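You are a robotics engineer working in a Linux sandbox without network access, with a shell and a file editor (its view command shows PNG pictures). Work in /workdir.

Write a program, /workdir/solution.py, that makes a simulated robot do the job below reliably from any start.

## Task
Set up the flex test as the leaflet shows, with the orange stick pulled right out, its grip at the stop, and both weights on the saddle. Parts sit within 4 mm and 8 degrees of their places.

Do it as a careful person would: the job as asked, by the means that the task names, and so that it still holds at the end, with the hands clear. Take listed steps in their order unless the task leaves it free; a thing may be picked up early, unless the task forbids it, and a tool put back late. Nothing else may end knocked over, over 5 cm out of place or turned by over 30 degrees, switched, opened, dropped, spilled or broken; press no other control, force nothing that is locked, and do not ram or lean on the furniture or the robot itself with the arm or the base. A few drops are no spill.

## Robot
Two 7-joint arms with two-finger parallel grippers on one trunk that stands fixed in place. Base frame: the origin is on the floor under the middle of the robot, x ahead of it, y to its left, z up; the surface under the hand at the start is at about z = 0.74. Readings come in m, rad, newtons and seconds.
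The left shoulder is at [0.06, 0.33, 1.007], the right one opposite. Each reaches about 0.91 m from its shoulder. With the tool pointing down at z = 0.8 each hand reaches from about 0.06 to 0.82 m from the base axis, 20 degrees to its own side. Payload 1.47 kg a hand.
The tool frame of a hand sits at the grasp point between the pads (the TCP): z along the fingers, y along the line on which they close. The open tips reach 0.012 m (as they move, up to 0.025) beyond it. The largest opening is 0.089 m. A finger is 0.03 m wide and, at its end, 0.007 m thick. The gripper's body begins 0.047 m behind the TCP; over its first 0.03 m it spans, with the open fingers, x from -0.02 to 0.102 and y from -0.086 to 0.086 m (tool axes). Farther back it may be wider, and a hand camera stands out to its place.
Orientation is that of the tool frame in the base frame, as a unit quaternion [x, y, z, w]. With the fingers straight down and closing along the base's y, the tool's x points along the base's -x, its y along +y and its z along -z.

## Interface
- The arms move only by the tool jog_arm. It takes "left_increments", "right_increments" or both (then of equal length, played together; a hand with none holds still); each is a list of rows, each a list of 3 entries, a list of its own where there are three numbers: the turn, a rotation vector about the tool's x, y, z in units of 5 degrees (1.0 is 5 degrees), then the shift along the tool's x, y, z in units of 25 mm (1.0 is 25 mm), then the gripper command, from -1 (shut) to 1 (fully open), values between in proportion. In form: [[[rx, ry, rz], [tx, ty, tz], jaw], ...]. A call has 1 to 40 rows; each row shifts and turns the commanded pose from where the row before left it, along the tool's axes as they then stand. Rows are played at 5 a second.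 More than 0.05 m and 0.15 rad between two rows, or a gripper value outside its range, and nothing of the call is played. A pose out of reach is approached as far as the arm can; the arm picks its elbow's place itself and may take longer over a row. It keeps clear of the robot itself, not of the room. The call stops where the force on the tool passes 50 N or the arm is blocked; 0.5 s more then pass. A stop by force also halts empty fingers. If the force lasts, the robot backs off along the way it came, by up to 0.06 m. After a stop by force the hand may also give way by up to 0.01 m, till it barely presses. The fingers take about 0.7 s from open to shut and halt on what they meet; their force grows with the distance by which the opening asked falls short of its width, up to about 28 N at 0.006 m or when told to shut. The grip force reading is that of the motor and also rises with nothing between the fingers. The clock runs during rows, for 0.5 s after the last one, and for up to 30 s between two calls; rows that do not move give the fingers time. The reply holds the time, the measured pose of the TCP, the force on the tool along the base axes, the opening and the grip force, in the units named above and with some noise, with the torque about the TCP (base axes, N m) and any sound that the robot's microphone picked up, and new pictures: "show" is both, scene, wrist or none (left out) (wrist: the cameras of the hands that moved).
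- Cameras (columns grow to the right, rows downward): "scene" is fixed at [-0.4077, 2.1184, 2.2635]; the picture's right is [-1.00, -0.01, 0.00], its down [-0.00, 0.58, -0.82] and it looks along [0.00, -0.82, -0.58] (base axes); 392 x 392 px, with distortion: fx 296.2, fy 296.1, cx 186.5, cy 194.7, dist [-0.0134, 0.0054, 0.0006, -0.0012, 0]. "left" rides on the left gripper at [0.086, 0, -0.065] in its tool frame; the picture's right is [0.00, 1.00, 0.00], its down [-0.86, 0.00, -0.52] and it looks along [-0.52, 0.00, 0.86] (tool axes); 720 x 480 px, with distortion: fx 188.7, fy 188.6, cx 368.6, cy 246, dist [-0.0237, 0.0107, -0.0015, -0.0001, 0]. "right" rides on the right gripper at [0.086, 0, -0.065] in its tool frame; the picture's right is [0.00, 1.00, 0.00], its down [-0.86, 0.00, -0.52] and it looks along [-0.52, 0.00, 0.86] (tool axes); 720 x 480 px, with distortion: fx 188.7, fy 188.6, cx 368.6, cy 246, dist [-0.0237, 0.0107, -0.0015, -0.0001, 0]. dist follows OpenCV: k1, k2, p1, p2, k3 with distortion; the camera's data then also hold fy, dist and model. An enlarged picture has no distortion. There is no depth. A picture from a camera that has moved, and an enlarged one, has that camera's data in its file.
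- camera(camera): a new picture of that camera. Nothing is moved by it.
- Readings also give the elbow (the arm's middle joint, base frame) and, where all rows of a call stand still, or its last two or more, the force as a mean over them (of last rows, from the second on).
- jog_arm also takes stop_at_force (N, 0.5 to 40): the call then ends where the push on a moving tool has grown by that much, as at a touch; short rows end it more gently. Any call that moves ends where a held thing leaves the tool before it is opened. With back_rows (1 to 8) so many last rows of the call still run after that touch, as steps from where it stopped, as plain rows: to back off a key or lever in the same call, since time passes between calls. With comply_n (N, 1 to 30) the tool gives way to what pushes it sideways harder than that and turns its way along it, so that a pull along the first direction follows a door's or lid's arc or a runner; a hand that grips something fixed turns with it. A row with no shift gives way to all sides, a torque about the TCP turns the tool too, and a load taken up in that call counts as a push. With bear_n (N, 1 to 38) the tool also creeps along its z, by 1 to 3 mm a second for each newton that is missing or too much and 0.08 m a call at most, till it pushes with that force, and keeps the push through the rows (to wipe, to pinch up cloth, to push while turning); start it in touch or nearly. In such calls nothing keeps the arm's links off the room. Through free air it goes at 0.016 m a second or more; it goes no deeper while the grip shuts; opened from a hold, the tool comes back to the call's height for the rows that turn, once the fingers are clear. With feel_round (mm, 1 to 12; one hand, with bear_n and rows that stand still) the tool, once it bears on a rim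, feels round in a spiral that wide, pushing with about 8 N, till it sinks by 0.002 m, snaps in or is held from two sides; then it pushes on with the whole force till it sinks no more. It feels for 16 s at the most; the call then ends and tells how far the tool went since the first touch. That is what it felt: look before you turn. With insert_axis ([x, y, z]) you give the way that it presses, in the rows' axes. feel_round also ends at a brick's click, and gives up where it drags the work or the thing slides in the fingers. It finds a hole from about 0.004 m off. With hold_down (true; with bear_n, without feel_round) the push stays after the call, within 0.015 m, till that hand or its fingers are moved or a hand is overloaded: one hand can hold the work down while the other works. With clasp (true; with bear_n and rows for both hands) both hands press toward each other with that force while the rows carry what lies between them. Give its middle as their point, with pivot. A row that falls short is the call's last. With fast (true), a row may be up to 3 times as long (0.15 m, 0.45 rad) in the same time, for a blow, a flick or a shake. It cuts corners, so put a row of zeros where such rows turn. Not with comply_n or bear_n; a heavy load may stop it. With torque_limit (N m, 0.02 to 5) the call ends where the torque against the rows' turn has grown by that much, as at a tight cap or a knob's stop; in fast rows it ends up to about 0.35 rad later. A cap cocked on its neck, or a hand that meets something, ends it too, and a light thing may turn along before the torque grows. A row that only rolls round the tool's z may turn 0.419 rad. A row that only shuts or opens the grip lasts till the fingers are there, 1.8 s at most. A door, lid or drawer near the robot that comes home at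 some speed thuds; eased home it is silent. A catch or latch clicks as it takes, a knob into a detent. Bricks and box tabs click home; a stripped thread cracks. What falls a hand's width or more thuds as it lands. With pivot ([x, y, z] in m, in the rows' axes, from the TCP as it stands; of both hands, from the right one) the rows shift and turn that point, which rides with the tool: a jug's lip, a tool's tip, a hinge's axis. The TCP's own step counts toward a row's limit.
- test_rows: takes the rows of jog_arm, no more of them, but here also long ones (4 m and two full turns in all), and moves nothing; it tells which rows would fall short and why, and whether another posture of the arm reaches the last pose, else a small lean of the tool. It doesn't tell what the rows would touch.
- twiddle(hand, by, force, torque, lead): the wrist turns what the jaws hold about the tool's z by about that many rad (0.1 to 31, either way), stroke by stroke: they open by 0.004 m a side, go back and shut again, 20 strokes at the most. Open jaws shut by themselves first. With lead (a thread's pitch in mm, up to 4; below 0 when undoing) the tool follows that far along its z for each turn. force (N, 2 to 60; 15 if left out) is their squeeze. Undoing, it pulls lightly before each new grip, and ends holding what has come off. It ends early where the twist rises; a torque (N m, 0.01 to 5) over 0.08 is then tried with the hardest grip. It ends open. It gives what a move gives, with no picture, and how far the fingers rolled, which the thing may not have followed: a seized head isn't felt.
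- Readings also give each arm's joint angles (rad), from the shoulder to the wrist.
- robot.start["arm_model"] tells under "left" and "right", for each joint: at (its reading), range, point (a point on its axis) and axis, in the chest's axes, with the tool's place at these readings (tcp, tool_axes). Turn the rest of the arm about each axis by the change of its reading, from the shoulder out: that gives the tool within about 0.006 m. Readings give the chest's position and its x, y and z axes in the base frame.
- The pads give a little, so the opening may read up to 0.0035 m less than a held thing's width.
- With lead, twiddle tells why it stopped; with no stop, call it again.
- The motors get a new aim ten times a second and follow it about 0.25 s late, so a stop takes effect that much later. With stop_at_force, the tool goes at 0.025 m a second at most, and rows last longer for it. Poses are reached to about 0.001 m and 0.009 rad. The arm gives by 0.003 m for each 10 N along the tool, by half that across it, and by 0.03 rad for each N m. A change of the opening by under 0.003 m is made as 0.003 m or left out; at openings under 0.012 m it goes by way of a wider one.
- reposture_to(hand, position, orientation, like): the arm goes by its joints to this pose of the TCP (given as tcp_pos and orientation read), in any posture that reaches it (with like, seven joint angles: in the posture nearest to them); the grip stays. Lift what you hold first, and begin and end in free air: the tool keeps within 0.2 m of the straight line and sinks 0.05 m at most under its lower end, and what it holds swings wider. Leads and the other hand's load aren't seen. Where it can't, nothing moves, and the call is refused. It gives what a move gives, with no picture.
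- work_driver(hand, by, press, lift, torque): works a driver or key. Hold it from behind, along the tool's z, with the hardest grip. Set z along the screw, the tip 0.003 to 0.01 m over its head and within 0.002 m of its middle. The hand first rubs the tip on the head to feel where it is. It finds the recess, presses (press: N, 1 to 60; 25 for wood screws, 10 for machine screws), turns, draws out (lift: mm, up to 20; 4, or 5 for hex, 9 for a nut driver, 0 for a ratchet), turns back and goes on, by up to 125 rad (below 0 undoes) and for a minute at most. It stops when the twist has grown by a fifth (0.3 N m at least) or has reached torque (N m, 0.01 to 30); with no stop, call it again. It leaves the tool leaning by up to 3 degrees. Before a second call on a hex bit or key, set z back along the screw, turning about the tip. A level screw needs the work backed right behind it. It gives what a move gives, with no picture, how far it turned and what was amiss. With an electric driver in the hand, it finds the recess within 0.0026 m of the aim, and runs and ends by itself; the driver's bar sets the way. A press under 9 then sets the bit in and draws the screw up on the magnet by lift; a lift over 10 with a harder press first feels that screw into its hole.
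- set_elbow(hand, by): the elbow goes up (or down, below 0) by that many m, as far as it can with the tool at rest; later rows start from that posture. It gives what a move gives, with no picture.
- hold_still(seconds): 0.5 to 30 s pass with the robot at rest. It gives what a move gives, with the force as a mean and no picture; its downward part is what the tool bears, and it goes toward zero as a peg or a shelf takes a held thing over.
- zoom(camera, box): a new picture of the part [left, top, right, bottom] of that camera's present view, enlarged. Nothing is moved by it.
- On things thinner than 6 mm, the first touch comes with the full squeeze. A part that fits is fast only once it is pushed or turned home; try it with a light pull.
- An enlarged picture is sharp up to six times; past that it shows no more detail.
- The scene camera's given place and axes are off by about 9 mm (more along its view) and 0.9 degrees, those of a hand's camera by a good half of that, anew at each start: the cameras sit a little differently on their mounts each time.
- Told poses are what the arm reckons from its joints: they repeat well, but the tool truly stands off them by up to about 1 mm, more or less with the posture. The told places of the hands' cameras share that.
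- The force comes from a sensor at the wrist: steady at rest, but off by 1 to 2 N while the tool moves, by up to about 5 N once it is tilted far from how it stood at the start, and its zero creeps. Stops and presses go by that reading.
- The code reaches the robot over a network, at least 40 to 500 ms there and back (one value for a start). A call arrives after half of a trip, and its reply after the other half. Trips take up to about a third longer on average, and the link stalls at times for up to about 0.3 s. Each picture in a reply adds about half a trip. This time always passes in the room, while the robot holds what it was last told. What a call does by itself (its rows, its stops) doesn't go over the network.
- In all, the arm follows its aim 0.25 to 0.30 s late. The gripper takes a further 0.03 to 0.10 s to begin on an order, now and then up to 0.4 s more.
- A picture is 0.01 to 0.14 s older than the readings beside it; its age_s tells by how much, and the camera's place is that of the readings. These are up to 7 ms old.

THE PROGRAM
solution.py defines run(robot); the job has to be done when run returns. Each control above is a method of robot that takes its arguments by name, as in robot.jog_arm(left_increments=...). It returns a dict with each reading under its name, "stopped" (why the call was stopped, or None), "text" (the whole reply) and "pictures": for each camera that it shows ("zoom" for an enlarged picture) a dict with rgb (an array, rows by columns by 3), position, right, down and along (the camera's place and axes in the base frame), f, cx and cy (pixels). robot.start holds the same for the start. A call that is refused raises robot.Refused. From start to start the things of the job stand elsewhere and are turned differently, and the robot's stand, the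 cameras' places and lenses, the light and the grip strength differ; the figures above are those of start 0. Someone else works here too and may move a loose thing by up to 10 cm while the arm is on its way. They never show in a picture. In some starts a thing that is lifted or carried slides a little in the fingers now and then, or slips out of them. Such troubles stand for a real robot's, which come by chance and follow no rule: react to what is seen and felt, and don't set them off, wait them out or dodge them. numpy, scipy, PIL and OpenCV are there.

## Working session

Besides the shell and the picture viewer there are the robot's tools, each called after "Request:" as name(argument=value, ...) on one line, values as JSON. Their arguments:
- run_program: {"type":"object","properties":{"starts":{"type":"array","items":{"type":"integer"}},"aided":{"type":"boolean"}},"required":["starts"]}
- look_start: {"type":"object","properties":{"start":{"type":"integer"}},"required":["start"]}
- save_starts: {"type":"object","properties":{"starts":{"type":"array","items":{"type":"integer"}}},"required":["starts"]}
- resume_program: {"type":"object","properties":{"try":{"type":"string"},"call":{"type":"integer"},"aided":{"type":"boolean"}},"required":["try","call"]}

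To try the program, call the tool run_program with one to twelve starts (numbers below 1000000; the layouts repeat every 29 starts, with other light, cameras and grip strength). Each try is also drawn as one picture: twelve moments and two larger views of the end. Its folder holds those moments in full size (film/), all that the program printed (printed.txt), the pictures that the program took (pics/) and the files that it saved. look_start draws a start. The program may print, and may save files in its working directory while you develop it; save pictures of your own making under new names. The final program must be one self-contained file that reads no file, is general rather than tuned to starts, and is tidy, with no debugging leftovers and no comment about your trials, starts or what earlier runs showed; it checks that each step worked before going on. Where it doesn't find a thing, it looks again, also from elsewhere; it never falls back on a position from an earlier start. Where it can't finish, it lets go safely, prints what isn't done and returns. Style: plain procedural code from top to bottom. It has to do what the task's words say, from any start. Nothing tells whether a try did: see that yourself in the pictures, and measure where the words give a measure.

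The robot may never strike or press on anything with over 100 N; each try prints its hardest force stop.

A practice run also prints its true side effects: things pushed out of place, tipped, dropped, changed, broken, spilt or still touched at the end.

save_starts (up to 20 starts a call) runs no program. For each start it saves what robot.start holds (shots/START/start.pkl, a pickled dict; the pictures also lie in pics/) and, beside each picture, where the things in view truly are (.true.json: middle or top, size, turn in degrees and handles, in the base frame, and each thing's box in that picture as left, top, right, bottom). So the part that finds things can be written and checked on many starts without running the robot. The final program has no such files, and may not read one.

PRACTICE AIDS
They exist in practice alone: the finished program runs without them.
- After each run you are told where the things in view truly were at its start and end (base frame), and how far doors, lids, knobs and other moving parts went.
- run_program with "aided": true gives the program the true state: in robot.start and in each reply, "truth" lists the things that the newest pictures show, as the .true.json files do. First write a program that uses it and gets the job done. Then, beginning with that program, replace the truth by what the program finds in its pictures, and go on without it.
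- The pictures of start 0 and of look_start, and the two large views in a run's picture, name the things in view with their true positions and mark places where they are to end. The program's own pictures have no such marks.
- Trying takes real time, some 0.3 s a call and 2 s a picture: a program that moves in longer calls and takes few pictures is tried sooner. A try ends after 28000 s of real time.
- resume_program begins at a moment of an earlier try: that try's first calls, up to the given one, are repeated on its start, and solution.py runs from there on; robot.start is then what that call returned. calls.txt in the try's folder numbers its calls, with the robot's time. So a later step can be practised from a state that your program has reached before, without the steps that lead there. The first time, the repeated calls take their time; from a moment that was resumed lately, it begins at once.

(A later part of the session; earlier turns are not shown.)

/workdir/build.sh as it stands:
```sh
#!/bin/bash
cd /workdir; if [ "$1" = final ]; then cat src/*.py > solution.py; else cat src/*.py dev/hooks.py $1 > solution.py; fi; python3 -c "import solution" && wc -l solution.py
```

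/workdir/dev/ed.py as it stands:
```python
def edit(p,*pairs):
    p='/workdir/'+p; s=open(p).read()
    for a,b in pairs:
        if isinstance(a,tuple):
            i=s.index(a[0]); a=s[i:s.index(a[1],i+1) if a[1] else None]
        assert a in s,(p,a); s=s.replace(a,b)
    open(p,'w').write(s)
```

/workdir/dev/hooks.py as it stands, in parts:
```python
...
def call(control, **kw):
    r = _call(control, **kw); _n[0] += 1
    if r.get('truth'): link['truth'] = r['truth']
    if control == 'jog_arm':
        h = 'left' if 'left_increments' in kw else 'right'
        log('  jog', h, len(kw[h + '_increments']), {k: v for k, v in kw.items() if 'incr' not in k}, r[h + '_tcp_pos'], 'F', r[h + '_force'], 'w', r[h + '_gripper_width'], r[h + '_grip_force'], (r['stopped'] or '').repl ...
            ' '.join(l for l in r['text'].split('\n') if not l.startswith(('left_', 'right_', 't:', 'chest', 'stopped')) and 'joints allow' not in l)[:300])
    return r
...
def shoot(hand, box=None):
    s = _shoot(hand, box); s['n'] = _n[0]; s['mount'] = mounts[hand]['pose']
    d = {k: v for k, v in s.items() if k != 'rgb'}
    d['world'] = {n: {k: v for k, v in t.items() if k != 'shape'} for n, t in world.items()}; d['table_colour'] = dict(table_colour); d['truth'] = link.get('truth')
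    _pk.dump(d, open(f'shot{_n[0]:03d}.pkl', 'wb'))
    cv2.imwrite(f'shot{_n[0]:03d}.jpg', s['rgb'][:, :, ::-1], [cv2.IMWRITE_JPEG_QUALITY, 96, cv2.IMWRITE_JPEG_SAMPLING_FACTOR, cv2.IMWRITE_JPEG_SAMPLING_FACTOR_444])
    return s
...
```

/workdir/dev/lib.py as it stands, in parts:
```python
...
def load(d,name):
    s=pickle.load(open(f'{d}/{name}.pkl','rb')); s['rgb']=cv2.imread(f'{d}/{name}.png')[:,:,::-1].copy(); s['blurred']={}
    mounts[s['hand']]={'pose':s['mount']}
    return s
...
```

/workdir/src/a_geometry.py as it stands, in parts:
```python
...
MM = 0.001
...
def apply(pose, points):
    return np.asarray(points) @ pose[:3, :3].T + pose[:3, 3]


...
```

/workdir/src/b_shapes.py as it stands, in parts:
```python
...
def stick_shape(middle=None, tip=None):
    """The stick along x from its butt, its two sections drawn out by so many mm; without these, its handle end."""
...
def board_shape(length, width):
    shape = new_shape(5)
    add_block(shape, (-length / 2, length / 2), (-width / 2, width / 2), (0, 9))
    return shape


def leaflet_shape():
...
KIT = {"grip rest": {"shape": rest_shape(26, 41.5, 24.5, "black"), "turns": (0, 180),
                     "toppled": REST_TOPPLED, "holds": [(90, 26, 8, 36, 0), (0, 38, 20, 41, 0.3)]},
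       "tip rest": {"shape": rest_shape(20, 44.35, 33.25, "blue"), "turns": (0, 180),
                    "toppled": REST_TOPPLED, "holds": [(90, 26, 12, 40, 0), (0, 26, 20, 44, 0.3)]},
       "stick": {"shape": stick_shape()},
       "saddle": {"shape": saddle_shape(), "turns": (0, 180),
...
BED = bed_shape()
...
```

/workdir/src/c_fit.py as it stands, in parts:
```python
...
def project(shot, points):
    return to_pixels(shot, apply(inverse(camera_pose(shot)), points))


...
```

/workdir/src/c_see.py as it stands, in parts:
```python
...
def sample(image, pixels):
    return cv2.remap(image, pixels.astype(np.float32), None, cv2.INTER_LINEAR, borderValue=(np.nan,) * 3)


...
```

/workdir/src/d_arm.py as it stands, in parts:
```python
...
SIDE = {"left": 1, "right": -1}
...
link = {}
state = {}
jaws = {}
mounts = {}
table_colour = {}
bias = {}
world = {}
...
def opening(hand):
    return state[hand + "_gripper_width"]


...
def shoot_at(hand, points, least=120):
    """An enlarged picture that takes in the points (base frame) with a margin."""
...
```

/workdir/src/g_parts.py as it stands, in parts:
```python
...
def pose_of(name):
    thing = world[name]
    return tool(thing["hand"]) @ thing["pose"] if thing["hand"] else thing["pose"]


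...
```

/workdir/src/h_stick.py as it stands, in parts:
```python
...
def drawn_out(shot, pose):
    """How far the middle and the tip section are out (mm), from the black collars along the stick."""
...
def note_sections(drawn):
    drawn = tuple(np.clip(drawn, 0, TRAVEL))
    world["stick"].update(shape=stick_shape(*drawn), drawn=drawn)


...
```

```bash
cd /workdir && cat src/f_find.py src/g_parts.py
```

```text
# ---------------------------------------------------------------- finding things

VIEWS = {"left": [hand_pose((0.52, 0.24, 1.08), 3), hand_pose((0.5, 0.42, 1.05), 75), hand_pose((0.5, 0.2, 1.05), 180),
                  hand_pose((0.62, 0.3, 1.02), 20)],
         "right": [hand_pose((0.52, -0.17, 1.08), 3), hand_pose((0.52, -0.2, 1.05), -80),
                   hand_pose((0.55, -0.2, 1.05), -180), hand_pose((0.66, -0.2, 1.0), -10)]}
BED_PLAY = (6, 6, 1.5, 0.15, 0.15, 2)


def around(place, radius):
    return place + radius * np.vstack([np.eye(3), -np.eye(3)]) * (1, 1, 0.6)


def overview(hand, view):
    travel(hand, VIEWS[hand][view], margin=0.04)
    shot = shoot(hand)
    if hand not in table_colour:
        learn_table_colour(shot)
    return shot


def brightness(shot):
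    """The picture's brightness, without the fingers and what is known to stand on the table."""
    image = blurred(shot, 1.2).mean(2)
    for thing in [own_hand(shot)] + [world[name] for name in ["bed"] if name in world]:
        image[cv2.dilate(silhouette(shot, thing, thing["shape"]["corners"]), np.ones((5, 5))) > 0] = np.nan
    return image


def fit_bed(shots, poses, reaches):
    """Fits the bed from several first guesses; gives the best score and that bed."""
    results, screens = [], screens_for("bed", shots[0]["hand"])
    for pose in poses:
        bed = new_thing(BED, pose)
        fit(shots, [(bed, BED_PLAY)], screens=screens, reaches=reaches)
        results.append((agreement(shots, bed, screens)[0], bed))
    return max(results, key=lambda entry: entry[0])


def find_bed(wide):
    world.pop("bed", None)
    poses = scan(wide, brightness(wide), rectangle_rim(500, 100, BED_TOP), (0.36, 0.84), (-0.2, 0.5), range(-180, 0, 3))
    for pose in poses[:4]:
        shot = shoot_at(wide["hand"], outline_of(new_thing(BED, pose)))
        black = colour_mask(shot, "black")
        ways = [pose, pose @ spin(Z, 180)]
        stops = [silhouette(shot, new_thing(BED, way)) > 0 for way in ways]
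        way = ways[np.argmax([(black & stop).sum() / (stop.sum() + 1) for stop in stops])]
        score, bed = fit_bed([shot], [way @ shift(x * MM) for x in (-12, -6, 0, 6, 12)], (20, 12, 6, 3))
        stop = silhouette(shot, bed) > 0
        if score > 0.65 and (black & stop).sum() > 0.5 * stop.sum():
            world["bed"] = bed
            return


def find_leaflet(wide):
    rim = [[(x, y, max(0, 1.78 * x)) for x in (8, -8)] for y in range(-200, 201, 20)]
    rim += [[(x, side * (210 + out), 1.78 * x) for out in (-8, 8)] for x in range(10, 140, 15) for side in (-1, 1)]
    leaflet = new_thing(leaflet_shape(), scan(wide, brightness(wide), rim, (0.55, 0.95), (-0.2, 0.5), range(-42, 43, 3))[0])
    fit([wide], [(leaflet, (15, 15, 1, 0.3, 0.3, 5))], reaches=(8, 6, 4, 3))
    if agreement([wide], leaflet)[0] > 0.6:
        world["leaflet"] = leaflet


def find_board(wide):
    wood = colour_mask(wide, "wood").astype(np.float32)
    board = new_thing(board_shape(300, 160),
                      scan(wide, wood, rectangle_rim(300, 160, 9), (0.36, 0.84), (-0.4, 0.15), range(-90, 90, 4))[0])
    shot = shoot_at(wide["hand"], outline_of(board))
    fit([shot], [(board, (10, 10, 0.3, 0.1, 0.1, 5))], reaches=(24, 12, 6, 3))
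    if agreement([shot], board)[0] > 0.6:
        world["board"] = board


def look_at(hand, name, place):
    """Takes an enlarged picture of a place and notes the thing if it is there."""
    if name == "stick":
        score, thing = recognise_stick(shoot_at(hand, around(place, 0.17) * (1, 1, 0) + Z * place), place)
    else:
        score, thing = recognise_part(shoot_at(hand, around(place, 0.06)), name, place)
    if score > 0.6:
        world[name] = thing
    return score > 0.6


def find_loose(wide, name):
    return any(look_at(wide["hand"], name, place) for place in patches(wide, name)[:4])


def find(names):
    """Looks for things from one view after another till all are found."""
    finders = {"bed": find_bed, "leaflet": find_leaflet, "board": find_board}
    for name in names:
        world.pop(name, None)
    for view, hand in itertools.product(range(4), SIDE):
        usual = ("bed", "leaflet", "stick")
        wanted = [name for name in names if name not in world and (view or hand == "right" or name in usual)]
        if wanted:
            if view or tool(OTHER[hand])[1, 3] * SIDE[hand] > -0.15:
                park(OTHER[hand])
            wide = overview(hand, view)
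            for name in wanted:
                finders[name](wide) if name in finders else find_loose(wide, name)
    missing = [name for name in names if name not in world and name not in ("leaflet", "board")]
    if missing:
        raise Trouble("not found: " + ", ".join(missing))


def refit_bed(hand, x):
    """Fits the bed afresh, above all around x (mm along it), from where the hand is."""
    pose = world["bed"]["pose"]
    near = [(x + dx, y, z) for dx in (-40, 40) for y in (-52, 52) for z in (BED_TOP, POST_TOP if x == POSTS else PIN_TOP)]
    shots = [shoot_at(hand, apply(pose, np.array(near) * MM)), shoot(hand)]
    score, bed = fit_bed(shots, [pose @ shift(dx * MM) for dx in (0, -3, 3)], (20, 12, 6, 3))
    if score < 0.6:
        raise Trouble("the bed is not where it was")
    world["bed"] = bed
    return shots


# ---------------------------------------------------------------- picking up and putting down

def seat_of(name):
    """Where a part belongs, and how far over that it first meets its pins."""
    x, z, entry = SEATS[name]
    return world["bed"]["pose"] @ shift(x * MM, 0, z * MM), entry * MM


def pose_of(name):
    thing = world[name]
    return tool(thing["hand"]) @ thing["pose"] if thing["hand"] else thing["pose"]


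def place_of(name):
    return apply(pose_of(name), middle_of(world[name]["shape"]))


def creep(hand, goal, force, stride=0.001, **options):
    """Moves straight towards goal till something is felt; tells whether it was."""
    stopped = follow(hand, path_through(hand, [goal], stride, short_way=True), stop_at_force=force, **options)
    check_grip(hand)
    return bool(stopped)


def settle_at(hand, goal):
    """Moves to goal and corrects what the readings show to be left."""
    for _ in range(3):
        stopped = move(hand, goal, stride=0.005, stop_at_force=5)
        check_grip(hand)
        if stopped:
            raise Trouble(f"the {hand} hand met something")
        left = untwist(inverse(tool(hand)) @ goal)
        if np.linalg.norm(left[:2]) < 0.7 * MM and np.linalg.norm(left[3:]) < 0.01:
            return


def close_on(hand, name, width):
    """Shuts the jaws on a thing that lies between them and takes it as held."""
    set_jaws(hand, 0)
    if not -0.005 < opening(hand) - width < 0.003:
        raise Trouble(f"the jaws did not close on the {name} as expected")
    pose = inverse(tool(hand)) @ world[name]["pose"]
    world[name] = dict(world[name], pose=pose, hand=hand, width=opening(hand))


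def let_go(hand, rise=0.07):
    name = held_by(hand)
    if name:
        world[name] = dict(world[name], pose=pose_of(name), hand=None)
    set_jaws(hand, min(opening(hand) + JAW_ROOM, MAX_OPENING))
    move(hand, shift(z=rise) @ tool(hand), stride=0.012)


def pick(name):
    """Picks a part up after a last look from just over it; gives the plan that it followed."""
    plan = plan_pick(name, seat_of(name)[0])
    for _ in range(4):
        hand = plan["hand"]
        park(OTHER[hand])
        jaws[hand] = plan["grasp"]["width"] + JAW_ROOM
        travel(hand, shift(z=PICK_HOVER) @ plan["tool"])
        if not look_at(hand, name, place_of(name)) and not find_loose(shoot(hand), name):
            raise Trouble(f"the {name} is not where it was")
        plan = plan_pick(name, seat_of(name)[0])
        if plan["hand"] == hand and np.linalg.norm(plan["tool"][:2, 3] - tool(hand)[:2, 3]) < 0.03:
            break
    else:
        raise Trouble(f"the {name} gives no steady picture")
    jaws[hand] = plan["grasp"]["width"] + JAW_ROOM
    travel(hand, shift(z=PICK_HOVER) @ plan["tool"])
    if creep(hand, shift(z=0.003) @ plan["tool"], 5, stride=0.003):
        raise Trouble(f"the fingers met something beside the {name}")
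    creep(hand, plan["tool"], 4)
    close_on(hand, name, plan["grasp"]["width"])
    move(hand, shift(z=0.03) @ tool(hand), stride=0.006)
    check_grip(hand)
    return plan


def look_in_hand(hand):
    """Finds how the part sits between the fingers, where it may have slid or swung."""
    name = held_by(hand)
    held, pads = world[name], shift(z=finger_tip(opening(hand)) - 0.01)
    shot = shoot_at(hand, np.vstack([outline_of(dict(held, pose=pose_of(name))), around(place_of(name), 0.035)]))
    best = (0, None)
    for across, along, swings, tries in (([0], (0, 3, 6), [0], 3),
                                         (range(-12, 13, 3), range(-3, 19, 3), range(-12, 13, 6), 30),
                                         (range(-12, 13, 4), range(-4, 21, 4), range(-72, 73, 8), 60)):
        guesses = [dict(held, pose=shift(x * MM, 0, z * MM) @ pads @ spin(Y, swing) @ inverse(pads) @ held["pose"])
                   for x, z, swing in itertools.product(across, along, swings)]
        best = max(best, recognise(shot, name, guesses, (3, 3, 3, 4, 4, 3), tries=tries), key=lambda entry: entry[0])
        if best[0] > 0.8:
            break
    if best[0] < 0.6:
        raise Trouble(f"the {name} cannot be made out between the fingers")
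    world[name] = best[1]


def present_grasp(hand):
    held = world[held_by(hand)]
    return {"pose": inverse(held["pose"]), "width": held["width"]}


def set_aside(hand):
    """Stands the held part on a free place of the table."""
    name = held_by(hand)
    spot = free_spot(name)
    cost, pose = min((best_turn(hand, name, spot @ spin(Z, yaw), present_grasp(hand), 0.06)
                      for yaw in ([0] if KIT[name] is WEIGHT else range(0, 180, 30))), key=lambda entry: entry[0])
    if not np.isfinite(cost):
        raise Trouble(f"the {name} cannot be stood up as it is held")
    travel(hand, shift(z=0.03) @ pose @ present_grasp(hand)["pose"])
    look_in_hand(hand)
    move(hand, shift(z=0.006) @ pose @ present_grasp(hand)["pose"], stride=0.008)
    creep(hand, shift(z=-0.01) @ pose @ present_grasp(hand)["pose"], 3)
    let_go(hand)


def press_home(hand, home, entry):
    """Lowers the held part onto its pins; where it lands on them, lifts it and tries a little aside."""
    untried = [np.zeros(3)] + [apply(spin(Z, angle), X * radius * MM)
                               for radius, first in ((1.2, 0), (2.3, 30)) for angle in range(first, 360, 60)]
    hint = np.zeros(3)
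    while untried:
        aside = untried.pop(int(np.argmin([np.linalg.norm(spot - hint) + np.linalg.norm(spot) / 2 for spot in untried])))
        settle_at(hand, shift(*aside + Z * (entry + 0.003)) @ home)
        at_rest = np.array(state[hand + "_force"])
        for _ in range(3):
            top = tool(hand)[2, 3]
            creep(hand, shift(z=home[2, 3] - 0.005 - top) @ tool(hand), 10, comply_n=1.5)
            left = tool(hand)[2, 3] - home[2, 3]
            if left < 0.003:
                return True
            if left > entry - 0.006 or top - tool(hand)[2, 3] < 0.001:
                break
        push = (np.array(state[hand + "_force"]) - at_rest) * (1, 1, 0)
        hint = aside + unit(push) * 1.2 * MM * (np.linalg.norm(push) > 0.6)
        move(hand, shift(z=entry + 0.003 - left) @ tool(hand), stride=0.005)
        check_grip(hand)
    return False


def seat_part(hand):
    """Brings the held part over its pins, lines it up by sight and puts it on."""
    name = held_by(hand)
    seat, entry = seat_of(name)
    cost, goal = best_turn(hand, name, seat, present_grasp(hand), entry + 0.02)
    if not np.isfinite(cost):
        return False
    turn = inverse(seat) @ goal
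    for _ in range(2):
        travel(hand, shift(z=entry + 0.025) @ seat_of(name)[0] @ turn @ present_grasp(hand)["pose"])
        look_in_hand(hand)
        refit_bed(hand, SEATS[name][0])
        goal = seat_of(name)[0] @ turn
        if not np.isfinite(pose_cost(hand, goal @ present_grasp(hand)["pose"], world[name]["width"], name, 0.02)):
            return False
        settle_at(hand, shift(z=entry + 0.01) @ goal @ present_grasp(hand)["pose"])
        look_in_hand(hand)
        if press_home(hand, goal @ present_grasp(hand)["pose"], entry):
            let_go(hand, rise=entry + 0.04)
            return True
    return False


def is_seated(hand, name):
    """Looks whether the part is in its place."""
    shots = refit_bed(hand, SEATS[name][0])
    seat = seat_of(name)[0]
    thing = new_thing(KIT[name]["shape"], seat)
    shot = shoot_at(hand, np.vstack([outline_of(thing), around(apply(seat, middle_of(thing["shape"])), 0.04)]))
    score, thing = recognise(shot, name, [thing], (2, 2, 3, 2, 2, 2))
    if score < 0.5:
        return False
    world[name] = thing
    error = untwist(inverse(seat) @ thing["pose"])
    return np.linalg.norm(error[:3]) < 0.003 and np.linalg.norm(error[3:]) < np.radians(5)


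def mount(name):
    for _ in range(3):
        plan = pick(name)
        hand = plan["hand"]
        look_in_hand(hand)
        if plan["direct"] and seat_part(hand):
            if is_seated(hand, name):
                return
            raise Trouble(f"the {name} does not look seated")
        set_aside(hand)
    raise Trouble(f"the {name} could not be brought to its place")
```

```bash
cd /workdir && cat src/h_stick.py src/i_main.py dev/run1.py dev/hooks.py dev/show.py dev/lib.py dev/ed.py
```

```text
# ---------------------------------------------------------------- the stick

TUBE_HOLD, CAP_HOLD = 148, 252


def stick_grasp(along, width, pitch, depth):
    """The tool's pose in the stick's frame: so far along it, the camera toward its tip and raised by pitch."""
    return shift(along * MM) @ spin(Z, 180) @ DOWN @ spin(Y, pitch) @ shift(z=depth * MM - finger_tip(width * MM))


def level_stick(pose):
    """The same stick with its z axis as near to upright as it goes."""
    aside = unit(np.cross(Z, pose[:3, 0]))
    return frame(pose[:3, 3], np.column_stack([pose[:3, 0], aside, np.cross(pose[:3, 0], aside)]))


def drawn_out(shot, pose):
    """How far the middle and the tip section are out (mm), from the black collars along the stick."""
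    along = np.arange(180, 520, 0.5)
    eye = apply(inverse(pose), camera_pose(shot)[:3, 3])
    toward = unit(eye * (0, 1, 1))
    lines = [along[:, None] * X + 6 * toward + aside * np.cross(X, toward) for aside in (-4.5, -2, 0, 2, 4.5)]
    black = colour_mask(shot, "black").astype(np.float32) * 2 - 1
    black[silhouette(shot, own_hand(shot)) > 0] = 0
    profile = np.nan_to_num(sample(black, project(shot, apply(pose, np.array(lines) * MM)))).min(0)
    total = np.cumsum(profile)
    first, middle, tip = np.meshgrid(np.arange(-6, 6.1, 0.5), *[np.arange(0, TRAVEL + 6, 0.5)] * 2, indexing="ij")
    score = sum(np.interp(end + moved, along, total) - np.interp(start + moved, along, total)
                for start, end, moved in [(203, 217, first), (218, 232, first + middle), (233, 260, first + middle + tip)])
    best = score > score.max() - 0.5
    if score.max() < 70:
        raise Trouble("the stick's collars cannot be made out")
    return middle[best].mean(), tip[best].mean()


def note_sections(drawn):
    drawn = tuple(np.clip(drawn, 0, TRAVEL))
    world["stick"].update(shape=stick_shape(*drawn), drawn=drawn)


def take_stick():
    """Takes the stick by its tube with the left hand."""
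    park("right")
    grasp = stick_grasp(TUBE_HOLD, 17, 35, 15)
    jaws["left"] = 0.045
    for _ in range(4):
        goal = world["stick"]["pose"] @ grasp
        travel("left", shift(z=0.2) @ goal)
        if not look_at("left", "stick", apply(pose_of("stick"), (0.06, 0, 0))) and not find_loose(shoot("left"), "stick"):
            raise Trouble("the stick is not where it was")
        if np.linalg.norm((world["stick"]["pose"] @ grasp - goal)[:3, 3]) < 0.02:
            break
    note_sections(drawn_out(shoot("left"), world["stick"]["pose"]))
    goal = level_stick(world["stick"]["pose"]) @ grasp
    move("left", shift(z=0.06) @ goal)
    if creep("left", goal, 5, stride=0.003):
        raise Trouble("the fingers met something beside the stick")
    close_on("left", "stick", 0.017)
    move("left", shift(z=0.04) @ tool("left"), stride=0.006)
    check_grip("left")


def look_at_held_stick():
    held = world["stick"]
    shot = shoot_at("left", apply(pose_of("stick"), [(0.06, 0, 0), (0.27, 0, 0)]))
    pads = shift(z=finger_tip(opening("left")) - 0.015)
    guesses = [dict(held, pose=pads @ spin(Y, swing) @ inverse(pads) @ held["pose"] @ shift(x * MM, 0, z * MM))
               for x, z, swing in itertools.product(range(-12, 13, 4), range(-12, 5, 4), range(-8, 9, 4))]
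    score, thing = recognise(shot, "stick", guesses, (4, 1, 4, 0.01, 4, 1), tries=15)
    if score < 0.6:
        raise Trouble("the stick cannot be made out between the fingers")
    world["stick"] = thing


def stick_from_right(points):
    """The held stick's pose as the right camera sees it, and that picture."""
    shot = shoot_at("right", apply(pose_of("stick"), np.array(points) * MM), least=200)
    stick = new_thing(world["stick"]["shape"], pose_of("stick"))
    left_hand = new_thing(hand_shape(opening("left")), tool("left"))
    fit([shot], [(stick, (2, 3, 2, 0.01, 0.5, 0.5))], screens=[left_hand], reaches=(16, 8, 4, 3))
    return stick["pose"], shot


def pull_out():
    """The left hand holds the stick in front of the robot, and the right hand draws it out by its cap."""
    station = shift(0.36, 0.33, TABLE + 0.07) @ spin(Z, -90)
    travel("left", station @ inverse(world["stick"]["pose"]))
    for _ in range(4):
        look_at_held_stick()
        move("left", station @ inverse(world["stick"]["pose"]), stride=0.01)
        out = sum(world["stick"]["drawn"])
        grasp = stick_grasp(CAP_HOLD + out, 15, -22, 16)
        jaws["right"] = 0.04
        travel("right", level_stick(pose_of("stick")) @ shift(0.03, 0, 0.06) @ grasp)
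        stick = level_stick(stick_from_right([(180, 0, 0), (270 + out, 0, 0)])[0])
        if creep("right", stick @ grasp, 5, stride=0.003):
            raise Trouble("the right hand met something beside the stick")
        set_jaws("right", 0)
        held = tool("right")
        move("right", shift(*stick[:3, 0] * (2 * TRAVEL - out - 10) * MM) @ held, stride=0.005)
        creep("right", shift(*stick[:3, 0] * (2 * TRAVEL - out + 12) * MM) @ held, 10)
        move("right", shift(*stick[:3, 0] * -2 * MM) @ tool("right"))
        set_jaws("right", 0.04)
        move("right", shift(z=0.05) @ tool("right"))
        check_grip("left")
        look_at_held_stick()
        note_sections((TRAVEL, TRAVEL))
        travel("right", level_stick(pose_of("stick")) @ shift(z=0.14) @ stick_grasp(400, 15, 0, 0))
        note_sections(drawn_out(*stick_from_right([(190, 0, 0), (520, 0, 0)])[::-1]))
        if min(world["stick"]["drawn"]) > TRAVEL - 2.5:
            park("right")
            return
    raise Trouble("the stick would not come right out")


def stick_seat():
    return world["bed"]["pose"] @ shift(STOP_FACE * MM, 0, STICK_AXIS * MM)


def lay_stick():
    """Lowers the stick between the posts, brings its butt to the stop and lays it in the rests."""
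    def holding(x, z):
        return stick_seat() @ shift(x * MM, 0, z * MM) @ inverse(world["stick"]["pose"])

    travel("left", holding(12, 85), pivot=apply(world["stick"]["pose"], (0.25, 0, 0)))
    look_at_held_stick()
    refit_bed("left", -100)
    settle_at("left", holding(12, 30))
    look_at_held_stick()
    refit_bed("left", -100)
    if creep("left", holding(4, 4), 4, stride=0.002):
        raise Trouble("the stick met something over the rests")
    if not creep("left", holding(-6, 4), 2.5, stride=0.0005):
        raise Trouble("the stick's butt did not meet the stop")
    move("left", shift(*stick_seat()[:3, 0] * 0.7 * MM) @ tool("left"))
    if not creep("left", shift(z=-0.014) @ tool("left"), 4):
        raise Trouble("the stick did not meet the rests")
    let_go("left", rise=0.1)


# ---------------------------------------------------------------- the job

def wake(robot):
    link["robot"] = robot
    state.update({key: value for key, value in robot.start.items() if key != "pictures"})
    link["wide"] = {hand: new_shot(robot.start["pictures"][hand], hand, opening(hand)) for hand in SIDE}
    for hand in SIDE:
        mounts[hand], bias[hand], jaws[hand] = {"pose": np.eye(4)}, np.zeros(3), MAX_OPENING
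        for view in range(4):
            if calibrate(hand):
                break
            travel(hand, VIEWS[hand][view])
            link["wide"][hand] = shoot(hand)
        else:
            raise Trouble(f"the {hand} camera does not show its fingers")
def run(robot):
    try:
        wake(robot)
        find(['bed','leaflet','stick','board','grip rest','tip rest','saddle','first weight','second weight'])
        mount('grip rest'); mount('tip rest')
        take_stick(); pull_out(); lay_stick()
        for n in ('saddle','first weight','second weight'): mount(n)
        for h in SIDE: park(h)
    except Trouble as e: print('TROUBLE',e)


# ==== dev hooks
import pickle as _pk, os as _os, time as _time
np.set_printoptions(precision=2, suppress=True, linewidth=170)
_n = [0]
def log(*a):
    with open('log.txt', 'a') as f: print(f"[{state.get('t')} #{_n[0]}]", *a, file=f)
_call = call
def call(control, **kw):
    r = _call(control, **kw); _n[0] += 1
    if r.get('truth'): link['truth'] = r['truth']
    if control == 'jog_arm':
        h = 'left' if 'left_increments' in kw else 'right'
        log('  jog', h, len(kw[h + '_increments']), {k: v for k, v in kw.items() if 'incr' not in k}, r[h + '_tcp_pos'], 'F', r[h + '_force'], 'w', r[h + '_gripper_width'], r[h + '_grip_force'], (r['stopped'] or '').replace('the force on the tool changed by as much as was asked','TOUCH').split('; the commanded')[0],
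            ' '.join(l for l in r['text'].split('\n') if not l.startswith(('left_', 'right_', 't:', 'chest', 'stopped')) and 'joints allow' not in l)[:300])
    return r
_shoot = shoot
def shoot(hand, box=None):
    s = _shoot(hand, box); s['n'] = _n[0]; s['mount'] = mounts[hand]['pose']
    d = {k: v for k, v in s.items() if k != 'rgb'}
    d['world'] = {n: {k: v for k, v in t.items() if k != 'shape'} for n, t in world.items()}; d['table_colour'] = dict(table_colour); d['truth'] = link.get('truth')
    _pk.dump(d, open(f'shot{_n[0]:03d}.pkl', 'wb'))
    cv2.imwrite(f'shot{_n[0]:03d}.jpg', s['rgb'][:, :, ::-1], [cv2.IMWRITE_JPEG_QUALITY, 96, cv2.IMWRITE_JPEG_SAMPLING_FACTOR, cv2.IMWRITE_JPEG_SAMPLING_FACTOR_444])
    return s
def six(T): return untwist(T) * [1e3, 1e3, 1e3, 57.296, 57.296, 57.296]
_TN={'grip rest':'grip rest','tip rest':'tip rest','saddle':'load saddle','first weight':'disc weight','second weight':'disc weight','bed':'flex test bed','stick':'orange test stick'}
def vs_truth(name):
    if name not in world or name not in _TN: return ''
    P=pose_of(name); c=apply(P,{'bed':(0,0,.057),'stick':(.1085,0,0)}.get(name,middle_of(world[name]['shape'])))
    ts=[t for t in link.get('truth',[]) if t['name']==_TN[name]]
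    me=f"at {(c*1e3).round(1)} yaw {bearing(P[:,0]):.1f} tilt {slope(P):.1f}"
    if not ts: return me
    t=min(ts,key=lambda t:np.linalg.norm(c-t['centre']))
    return me+f" | err {((c-t['centre'])*1e3).round(1)} tyaw {t.get('yaw')} ttilt {t.get('tilt')}"
def _wrap(fn,after):
    f=globals()[fn]
    def g(*a,**k):
        t0=_time.time()
        try: r=f(*a,**k)
        except Trouble as e:
            if not hasattr(e,'seen'): e.seen=1; log('TROUBLE in',fn,e)
            raise
        m=after(r,*a,**k)
        if m is not None: log(fn,m,f'({_time.time()-t0:.1f}s)')
        return r
    globals()[fn]=g
_wrap('calibrate',lambda r,h:f"{h} {r} {six(mounts[h]['pose'])}")
_wrap('recognise',lambda r,s,n,g,*a,**k:f"   {n} n={len(g)} score {r[0]:.2f}")
_wrap('fit_bed',lambda r,*a:f"   score {r[0]:.2f}")
_wrap('look_at',lambda r,h,n,p:f"{h} {n} {r} {vs_truth(n)}")
_wrap('find',lambda r,n:f"{n} bed {vs_truth('bed')} known {list(world)}")
_wrap('refit_bed',lambda r,h,x:vs_truth('bed'))
_wrap('look_in_hand',lambda r,h:f"{held_by(h)} grasp {six(inverse(world[held_by(h)]['pose']) @ DOWN)} {vs_truth(held_by(h))}")
_wrap('plan_pick',lambda r,n,s:f"{n} {r['hand']} direct {r['direct']} cost {r['cost']:.1f} w {r['grasp']['width']:.3f} lean {180-slope(r['tool']):.0f} yaw {lean_and_yaw(r['tool'])[1]:.0f}")
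_wrap('is_seated',lambda r,h,n:f"{n} {r} {six(inverse(seat_of(n)[0])@world[n]['pose']) if n in world else ''} {vs_truth(n)}")
for _f in ('travel','pick','seat_part','set_aside','close_on','mount'): _wrap(_f,lambda r,*a,**k:None)
_wrap('drawn_out',lambda r,s,p:f"{np.round(r,1)} {[(t['name'][18:],t.get('slid_to') or t.get('joint') or t) for t in link.get('truth',[]) if 'section' in t['name']][:0]}")
_wrap('look_at_held_stick',lambda r:f"grasp {six(inverse(world['stick']['pose']) @ DOWN @ spin(Z,180))} pitch {np.degrees(np.arcsin(pose_of('stick')[2,0])):.2f} {vs_truth('stick')}")
_wrap('stick_from_right',lambda r,p:f"{six(inverse(pose_of('stick'))@r[0])}")
for _f in ('take_stick','pull_out','lay_stick'): _wrap(_f,lambda r,*a,**k:None)
_ph=press_home
def press_home(h,home,entry):
    n=_n[0]; r=_ph(h,home,entry); log('press_home',held_by(h),h,r,'calls',_n[0]-n,'off(tool axes)',six(inverse(home)@tool(h)),'F',state[h+'_force']); return r
# show.py run n[:colourname] ... -> /tmp/m.png with believed edges (state at the NEXT shot if n+)
exec(open('/workdir/dev/lib.py').read())
d=glob.glob('/workdir/runs/'+sys.argv[1]+'*')[0]; ims=[]
for a in sys.argv[2:]:
    n,_,name=a.partition(':'); plain=n.endswith('-'); nxt=n.endswith('+'); n=int(n.strip('+-'))
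    s=loadn(d,n)
    if nxt:
        m=min(k for k in [int(os.path.basename(f)[4:7]) for f in glob.glob(d+'/shot*.pkl')] if k>n); keep=dict(mounts); loadn(d,m); mounts.update(keep)
    im=s['rgb'][:,:,::-1].copy()
    if name:
        v=evidence(s,name,(world[name] if name in world else KIT[name])['shape']['colours'][0]); im=np.dstack([np.where(v==0,128,0),np.where(v>0,255,im[...,1]//2),im[...,2]//2]).astype(np.uint8)
    if not plain: draw(s,list(world.values()),im,(0,0,255) if name else (0,255,0))
    cv2.putText(im,a,(5,20),0,.7,(255,0,255),2); ims.append(cv2.resize(im,(720,480)))
c=2 if len(ims)>1 else 1
while len(ims)%c: ims.append(ims[0]*0)
M=np.vstack([np.hstack(ims[i:i+c]) for i in range(0,len(ims),c)])
if len(ims)>2: M=cv2.resize(M,None,fx=.8,fy=.8,interpolation=cv2.INTER_AREA)
cv2.imwrite('/tmp/m.png',M)
import glob,pickle,json,sys,os,time
exec(''.join(open(f).read() for f in sorted(glob.glob('/workdir/src/*.py'))))
np.set_printoptions(precision=2, suppress=True, linewidth=170)
def six(T): return untwist(T) * [1e3, 1e3, 1e3, 57.296, 57.296, 57.296]
def load(d,name):
    s=pickle.load(open(f'{d}/{name}.pkl','rb')); s['rgb']=cv2.imread(f'{d}/{name}.png')[:,:,::-1].copy(); s['blurred']={}
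    mounts[s['hand']]={'pose':s['mount']}
    return s
def loadn(d,n):
    s=pickle.load(open(f'{d}/shot{n:03d}.pkl','rb')); s['blurred']={}
    s['rgb']=cv2.imread(f'{d}/shot{n:03d}.jpg')[:,:,::-1].copy()
    mounts[s['hand']]={'pose':s['mount']}; table_colour.update(s['table_colour']); world.clear()
    for k,t in s['world'].items():
        sh={'bed':BED,'leaflet':leaflet_shape(),'board':board_shape(300,160)}.get(k) or KIT[k]['shape']
        if k=='stick' and 'drawn' in t: sh=stick_shape(*t['drawn'])
        world[k]=dict(t,shape=sh)
    return s
def draw(s,things,im=None,col=(0,255,0)):
    im=s['rgb'][:,:,::-1].copy() if im is None else im
    for t in things:
        if t['hand'] not in (None,s['hand']): continue
        for p in visible_edges(s,t,things)[2]:
            cv2.circle(im,(int(round(p[0])),int(round(p[1]))),1,col,-1)
    return im
DIRS=sorted(glob.glob('/workdir/runs/008_*')+glob.glob('/workdir/runs/009_*'))
def edit(p,*pairs):
    p='/workdir/'+p; s=open(p).read()
    for a,b in pairs:
        if isinstance(a,tuple):
            i=s.index(a[0]); a=s[i:s.index(a[1],i+1) if a[1] else None]
        assert a in s,(p,a); s=s.replace(a,b)
    open(p,'w').write(s)
```

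```bash
cd /workdir && ls runs/017_start1 | tr '\n' ' ' && tail -12 runs/017_start1/log.txt && cat runs/017_start1/calls.txt | tail -14 && python3 dev/show.py 017 "84+" 85- "85:stick" 85 && echo ok
```

```text
calls.txt film film.png log.txt pics printed.txt shot002.jpg shot002.pkl shot003.jpg shot003.pkl shot005.jpg shot005.pkl shot008.jpg shot008.pkl shot009.jpg shot009.pkl shot011.jpg shot011.pkl shot015.jpg shot015.pkl shot016.jpg shot016.pkl shot017.jpg shot017.pkl shot019.jpg shot019.pkl shot020.jpg shot020.pkl shot021.jpg shot021.pkl shot022.jpg shot022.pkl shot023.jpg shot023.pkl shot024.jpg shot024.pkl shot025.jpg shot025.pkl shot028.jpg shot028.pkl shot034.jpg shot034.pkl shot036.jpg shot036.pkl shot037.jpg shot037.pkl shot038.jpg shot038.pkl shot040.jpg shot040.pkl shot045.jpg shot045.pkl shot046.jpg shot046.pkl shot047.jpg shot047.pkl shot050.jpg shot050.pkl shot056.jpg shot056.pkl shot058.jpg shot058.pkl shot059.jpg shot059.pkl shot060.jpg shot060.pkl shot062.jpg shot062.pkl shot079.jpg shot079.pkl shot080.jpg shot080.pkl shot081.jpg shot081.pkl shot084.jpg shot084.pkl shot085.jpg shot085.pkl solution.py [143.4 #76] press_home tip rest right True calls 14 off(tool axes) [-0.54 -0.44  0.78 -0.1  -0.18 -0.29] F [-1.3, -0.8, 5.7]
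[145.9 #77]   jog right 5 {} [0.6006, 0.0659, 0.7967] F [-0.1, 0.3, 0.0] w 0.0405 0.1  
[147.8 #78]   jog right 6 {} [0.5998, 0.0653, 0.849] F [0.3, 0.1, -0.1] w 0.0405 0.0  
[147.8 #80] fit_bed    score 0.75 (0.3s)
[147.8 #80] refit_bed at [591.6 270.9 795.9] yaw -87.2 tilt 0.2 | err [ 0.6 -0.1 -1.1] tyaw -87.0 ttilt 0 (1.9s)
[147.8 #81] recognise    tip rest n=1 score 0.82 (0.0s)
[147.8 #81] is_seated tip rest True [-0.36 -0.32 -0.49 -0.3   0.09 -0.11] at [601.6  66.4 780.9] yaw -87.3 tilt 0.2 | err [-0.4  0.4 -1.1] tyaw -87.0 ttilt 0 (3.0s)
[154.1 #82]   jog right 20 {} [0.3556, -0.5189, 1.0422] F [-0.1, -0.1, -0.2] w 0.0405 0.0  
[157.9 #83]   jog left 13 {} [0.6356, 0.6388, 0.9832] F [0.6, -0.2, -0.6] w 0.0452 0.0  
[157.9 #84] recognise    stick n=72 score 0.89 (0.3s)
[157.9 #84] look_at left stick True at [604.2 632.9 775. ] yaw 9.1 tilt 0.0 | err [ 1.2 -0.1  0. ] tyaw 9.0 ttilt 0 (1.2s)
[157.9 #85] TROUBLE in drawn_out the stick's collars cannot be made out
72 131.5 s jog_arm
73 134.9 s jog_arm
74 136.2 s jog_arm
75 137.4 s jog_arm
76 143.4 s jog_arm
77 145.9 s jog_arm
78 147.8 s jog_arm
79 148.1 s zoom
80 148.4 s camera
81 149.1 s zoom
82 154.1 s jog_arm
83 157.9 s jog_arm
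84 158.2 s zoom
85 159.0 s camera
ok
```

View /tmp/m.png

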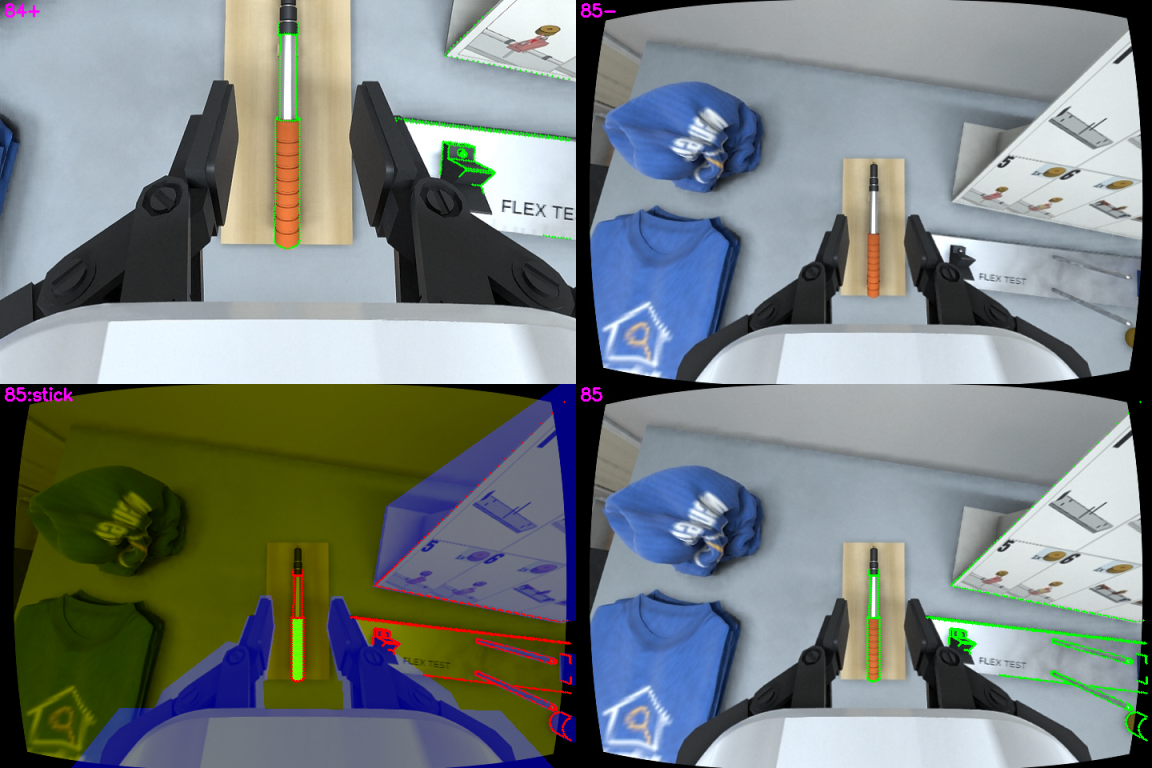

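```bash
cd /workdir && cat > dev/resume.py <<'EOF'
# resume.py RUN n "code": writes dev/run_r.py that restores the beliefs at shot n of that run and runs code
import glob,pickle,sys,os,base64,textwrap
d=glob.glob('/workdir/runs/'+sys.argv[1]+'*')[0]; n=int(sys.argv[2])
mo={}
for f in sorted(glob.glob(d+'/shot*.pkl')):
    k=int(os.path.basename(f)[4:-4])
    if k<=n: s=pickle.load(open(f,'rb')); mo.update(s.get('mounts') or {s['hand']:s['mount']})
blob=base64.b64encode(pickle.dumps({'mounts':mo,'world':s['world'],'tc':s['table_colour']})).decode()
open('/workdir/dev/run_r.py','w').write(f'''
def run(robot):
    import base64
    B=_pk.loads(base64.b64decode("{blob}"))
    link['robot']=robot; state.update({{k:v for k,v in robot.start.items() if k!='pictures'}}); link['wide']={{}}
    table_colour.update(B['tc'])
    call('hold_still',seconds=0.5)
    for h in SIDE: mounts[h]={{'pose':B['mounts'][h]}}; bias[h]=np.zeros(3); jaws[h]=opening(h)
    for k,t in B['world'].items():
        sh={{'bed':BED,'leaflet':leaflet_shape(),'board':board_shape(300,160)}}.get(k) or KIT[k]['shape']
        if k=='stick' and 'drawn' in t: sh=stick_shape(*t['drawn'])
        world[k]=dict(t,shape=sh)
        if t['hand']: jaws[t['hand']]=0
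    for h in SIDE: link['wide'][h]=shoot(h)
    try:
{textwrap.indent(sys.argv[3],' '*8)}
    except Trouble as e: print('TROUBLE',e)
''')
os.system('/workdir/build.sh dev/run_r.py')
EOF
python3 - <<'EOF'
exec(open('/workdir/dev/ed.py').read())
edit('dev/hooks.py',("d['table_colour'] = dict(table_colour);","d['table_colour'] = dict(table_colour); d['mounts']={h:m['pose'] for h,m in mounts.items()};"))
edit('src/h_stick.py',
 ('    profile = np.nan_to_num(sample(black, project(shot, apply(pose, np.array(lines) * MM)))).min(0)\n',
  '    profile = np.nan_to_num(sample(black, project(shot, apply(pose, np.array(lines) * MM)))).mean(0) - 0.2\n'),
 ('score.max() < 70','score.max() < 40'),
 ('''    note_sections(drawn_out(shoot("left"), world["stick"]["pose"]))\n''',
  '''    shot = shoot_at("left", apply(pose_of("stick"), [(0.18, 0, 0), (0.52, 0, 0)]))
    note_sections(drawn_out(shot, pose_of("stick")))\n'''))
EOF
python3 dev/resume.py 017 85 "take_stick(); pull_out(); lay_stick()"
```

```text
1525 solution.py
```

Request:
resume_program(try="017_start1", call=83, aided=true)

```text
start 1: the program ran to its end; ended at 219 s after 24 calls; force stops 0; side effects: flex stick is still touched; picture: runs/018_start1/film.png
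truly, at the start (base frame, m): flex test bed middle [0.591, 0.271, 0.797], turned -87.0 degrees; orange test stick middle [0.603, 0.633, 0.775], turned 9.0 degrees; grip rest middle [0.605, -0.053, 0.77], turned -91.0 degrees; tip rest middle [0.58, -0.117, 0.771], turned -9.0 degrees; load saddle middle [0.711, -0.108, 0.777], turned -91.0 degrees; disc weight middle [0.482, 0.045, 0.748], turned 127.0 degrees; disc weight middle [0.546, -0.231, 0.748], turned 87.0 degrees; flex test leaflet middle [0.796, 0.258, 0.873], turned -92.0 degrees
truly, at the end (base frame, m): flex test bed middle [0.591, 0.271, 0.797], turned -87.0 degrees; orange test stick middle [0.359, 0.218, 0.813], turned -90.0 degrees; grip rest middle [0.583, 0.456, 0.781], turned -87.0 degrees; tip rest middle [0.602, 0.066, 0.782], turned -87.0 degrees; load saddle middle [0.711, -0.108, 0.777], turned -91.0 degrees; disc weight middle [0.482, 0.045, 0.748], turned 127.0 degrees; disc weight middle [0.546, -0.231, 0.748], turned 87.0 degrees; orange test stick tip section middle [0.357, -0.08, 0.814], slid to 0.1198 (shut 0.0, open 0.12); orange test stick middle section middle [0.358, 0.067, 0.813], slid to 0.12 (shut 0.0, open 0.12); weight board middle [0.62, -0.093, 0.744], turned -91.0 degrees; flex test leaflet middle [0.796, 0.258, 0.873], turned -92.0 degrees
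truly, parts that move: orange test stick middle section slides from 0 (shut) to 120 (open) mm: 0 at the start, 0 to 120 on the way, 120 at the end; orange test stick tip section slides from 0 (shut) to 120 (open) mm: 0 at the start, 0 to 120 on the way, 119.8 at the end
TROUBLE the stick cannot be made out between the fingers
```

```bash
cd /workdir && cut -c1-230 runs/018_start1/log.txt; ls runs/018_start1/*.jpg | xargs -n1 basename | tr '\n' ' '
```

```text
[161.6 #4]   jog left 4 {} [0.6379, 0.6384, 0.9831] F [0.4, -0.4, -0.5] w 0.0452 0.0  
[161.6 #5] recognise    stick n=72 score 0.90 (0.4s)
[161.6 #5] look_at left stick True at [604.7 633.1 775. ] yaw 9.1 tilt 0.0 | err [1.7 0.1 0. ] tyaw 9.0 ttilt 0 (1.2s)
[161.6 #6] drawn_out [0.4 0.1] [] (0.2s)
[165.5 #7]   jog left 9 {} [0.6378, 0.6384, 0.8436] F [0.6, -0.3, -0.8] w 0.0452 0.0  
[170.5 #8]   jog left 21 {'stop_at_force': 5} [0.639, 0.6383, 0.7831] F [0.5, -0.2, -0.7] w 0.0452 0.0  
[172.7 #9]   jog left 5 {} [0.6389, 0.6385, 0.7834] F [0.7, -0.1, -0.6] w 0.0168 27.8  
[175.1 #10]   jog left 8 {} [0.6395, 0.6385, 0.823] F [0.3, -0.3, -1.8] w 0.0168 27.9  
[182.4 #11]   jog left 31 {} [0.3583, 0.1876, 0.8193] F [-0.1, -0.4, -2.0] w 0.0168 28.1  
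[182.4 #12] recognise    stick n=175 score 0.88 (0.5s)
[182.4 #12] look_at_held_stick grasp [143.03   0.15  10.72   0.01 -34.52   0.03] pitch 0.45 at [357.6 221.5 807.7] yaw -89.9 tilt 0.6 | err [-0.4 -2.5 -3.3] tyaw -90.0 ttilt 0 (1.8s)
[184.5 #13]   jog left 2 {} [0.36, 0.1868, 0.8219] F [0.0, -0.5, -2.0] w 0.0168 27.6  
[189.5 #14]   jog right 21 {} [0.3583, 0.044, 0.878] F [-0.2, 0.3, 0.3] w 0.0405 0.0  
[189.5 #15] stick_from_right [-0.43  0.37  0.66  0.   -0.21  0.07] (1.1s)
[195.2 #16]   jog right 22 {'stop_at_force': 5} [0.3584, 0.0751, 0.8195] F [-0.1, 0.1, 0.1] w 0.0405 0.0  
[197.4 #17]   jog right 5 {} [0.3586, 0.0738, 0.8197] F [0.3, -0.2, 0.2] w 0.0155 28.1  
[206.2 #18]   jog right 40 {} [0.3568, -0.1234, 0.8209] F [-0.2, 3.5, 0.1] w 0.0155 27.5  
[208.4 #19]   jog right 7 {} [0.3568, -0.1534, 0.8205] F [-0.2, 3.8, 0.1] w 0.0155 28.3  
[213.7 #20]   jog right 25 {'stop_at_force': 10} [0.3562, -0.1713, 0.8217] F [0.0, 1.0, 0.2] w 0.0155 27.9 stopped in row 23 (right hand): TOUCH 
[214.9 #21]   jog right 2 {} [0.3575, -0.17, 0.8217] F [-0.5, -2.7, 0.3] w 0.0155 27.9  
[217.1 #22]   jog right 5 {} [0.3574, -0.1686, 0.8218] F [0.0, 0.2, 0.1] w 0.0405 0.0  
[218.7 #23]   jog right 4 {} [0.3569, -0.1693, 0.8717] F [-0.2, 0.4, 0.1] w 0.0405 0.1  
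[218.7 #24] recognise    stick n=175 score 0.22 (0.5s)
[218.7 #24] TROUBLE in look_at_held_stick the stick cannot be made out between the fingers
shot002.jpg shot003.jpg shot005.jpg shot006.jpg shot012.jpg shot015.jpg shot024.jpg 
```

```bash
cd /workdir && python3 dev/show.py 018 6 12+ 15 24 && echo ok
```

```text
ok
```

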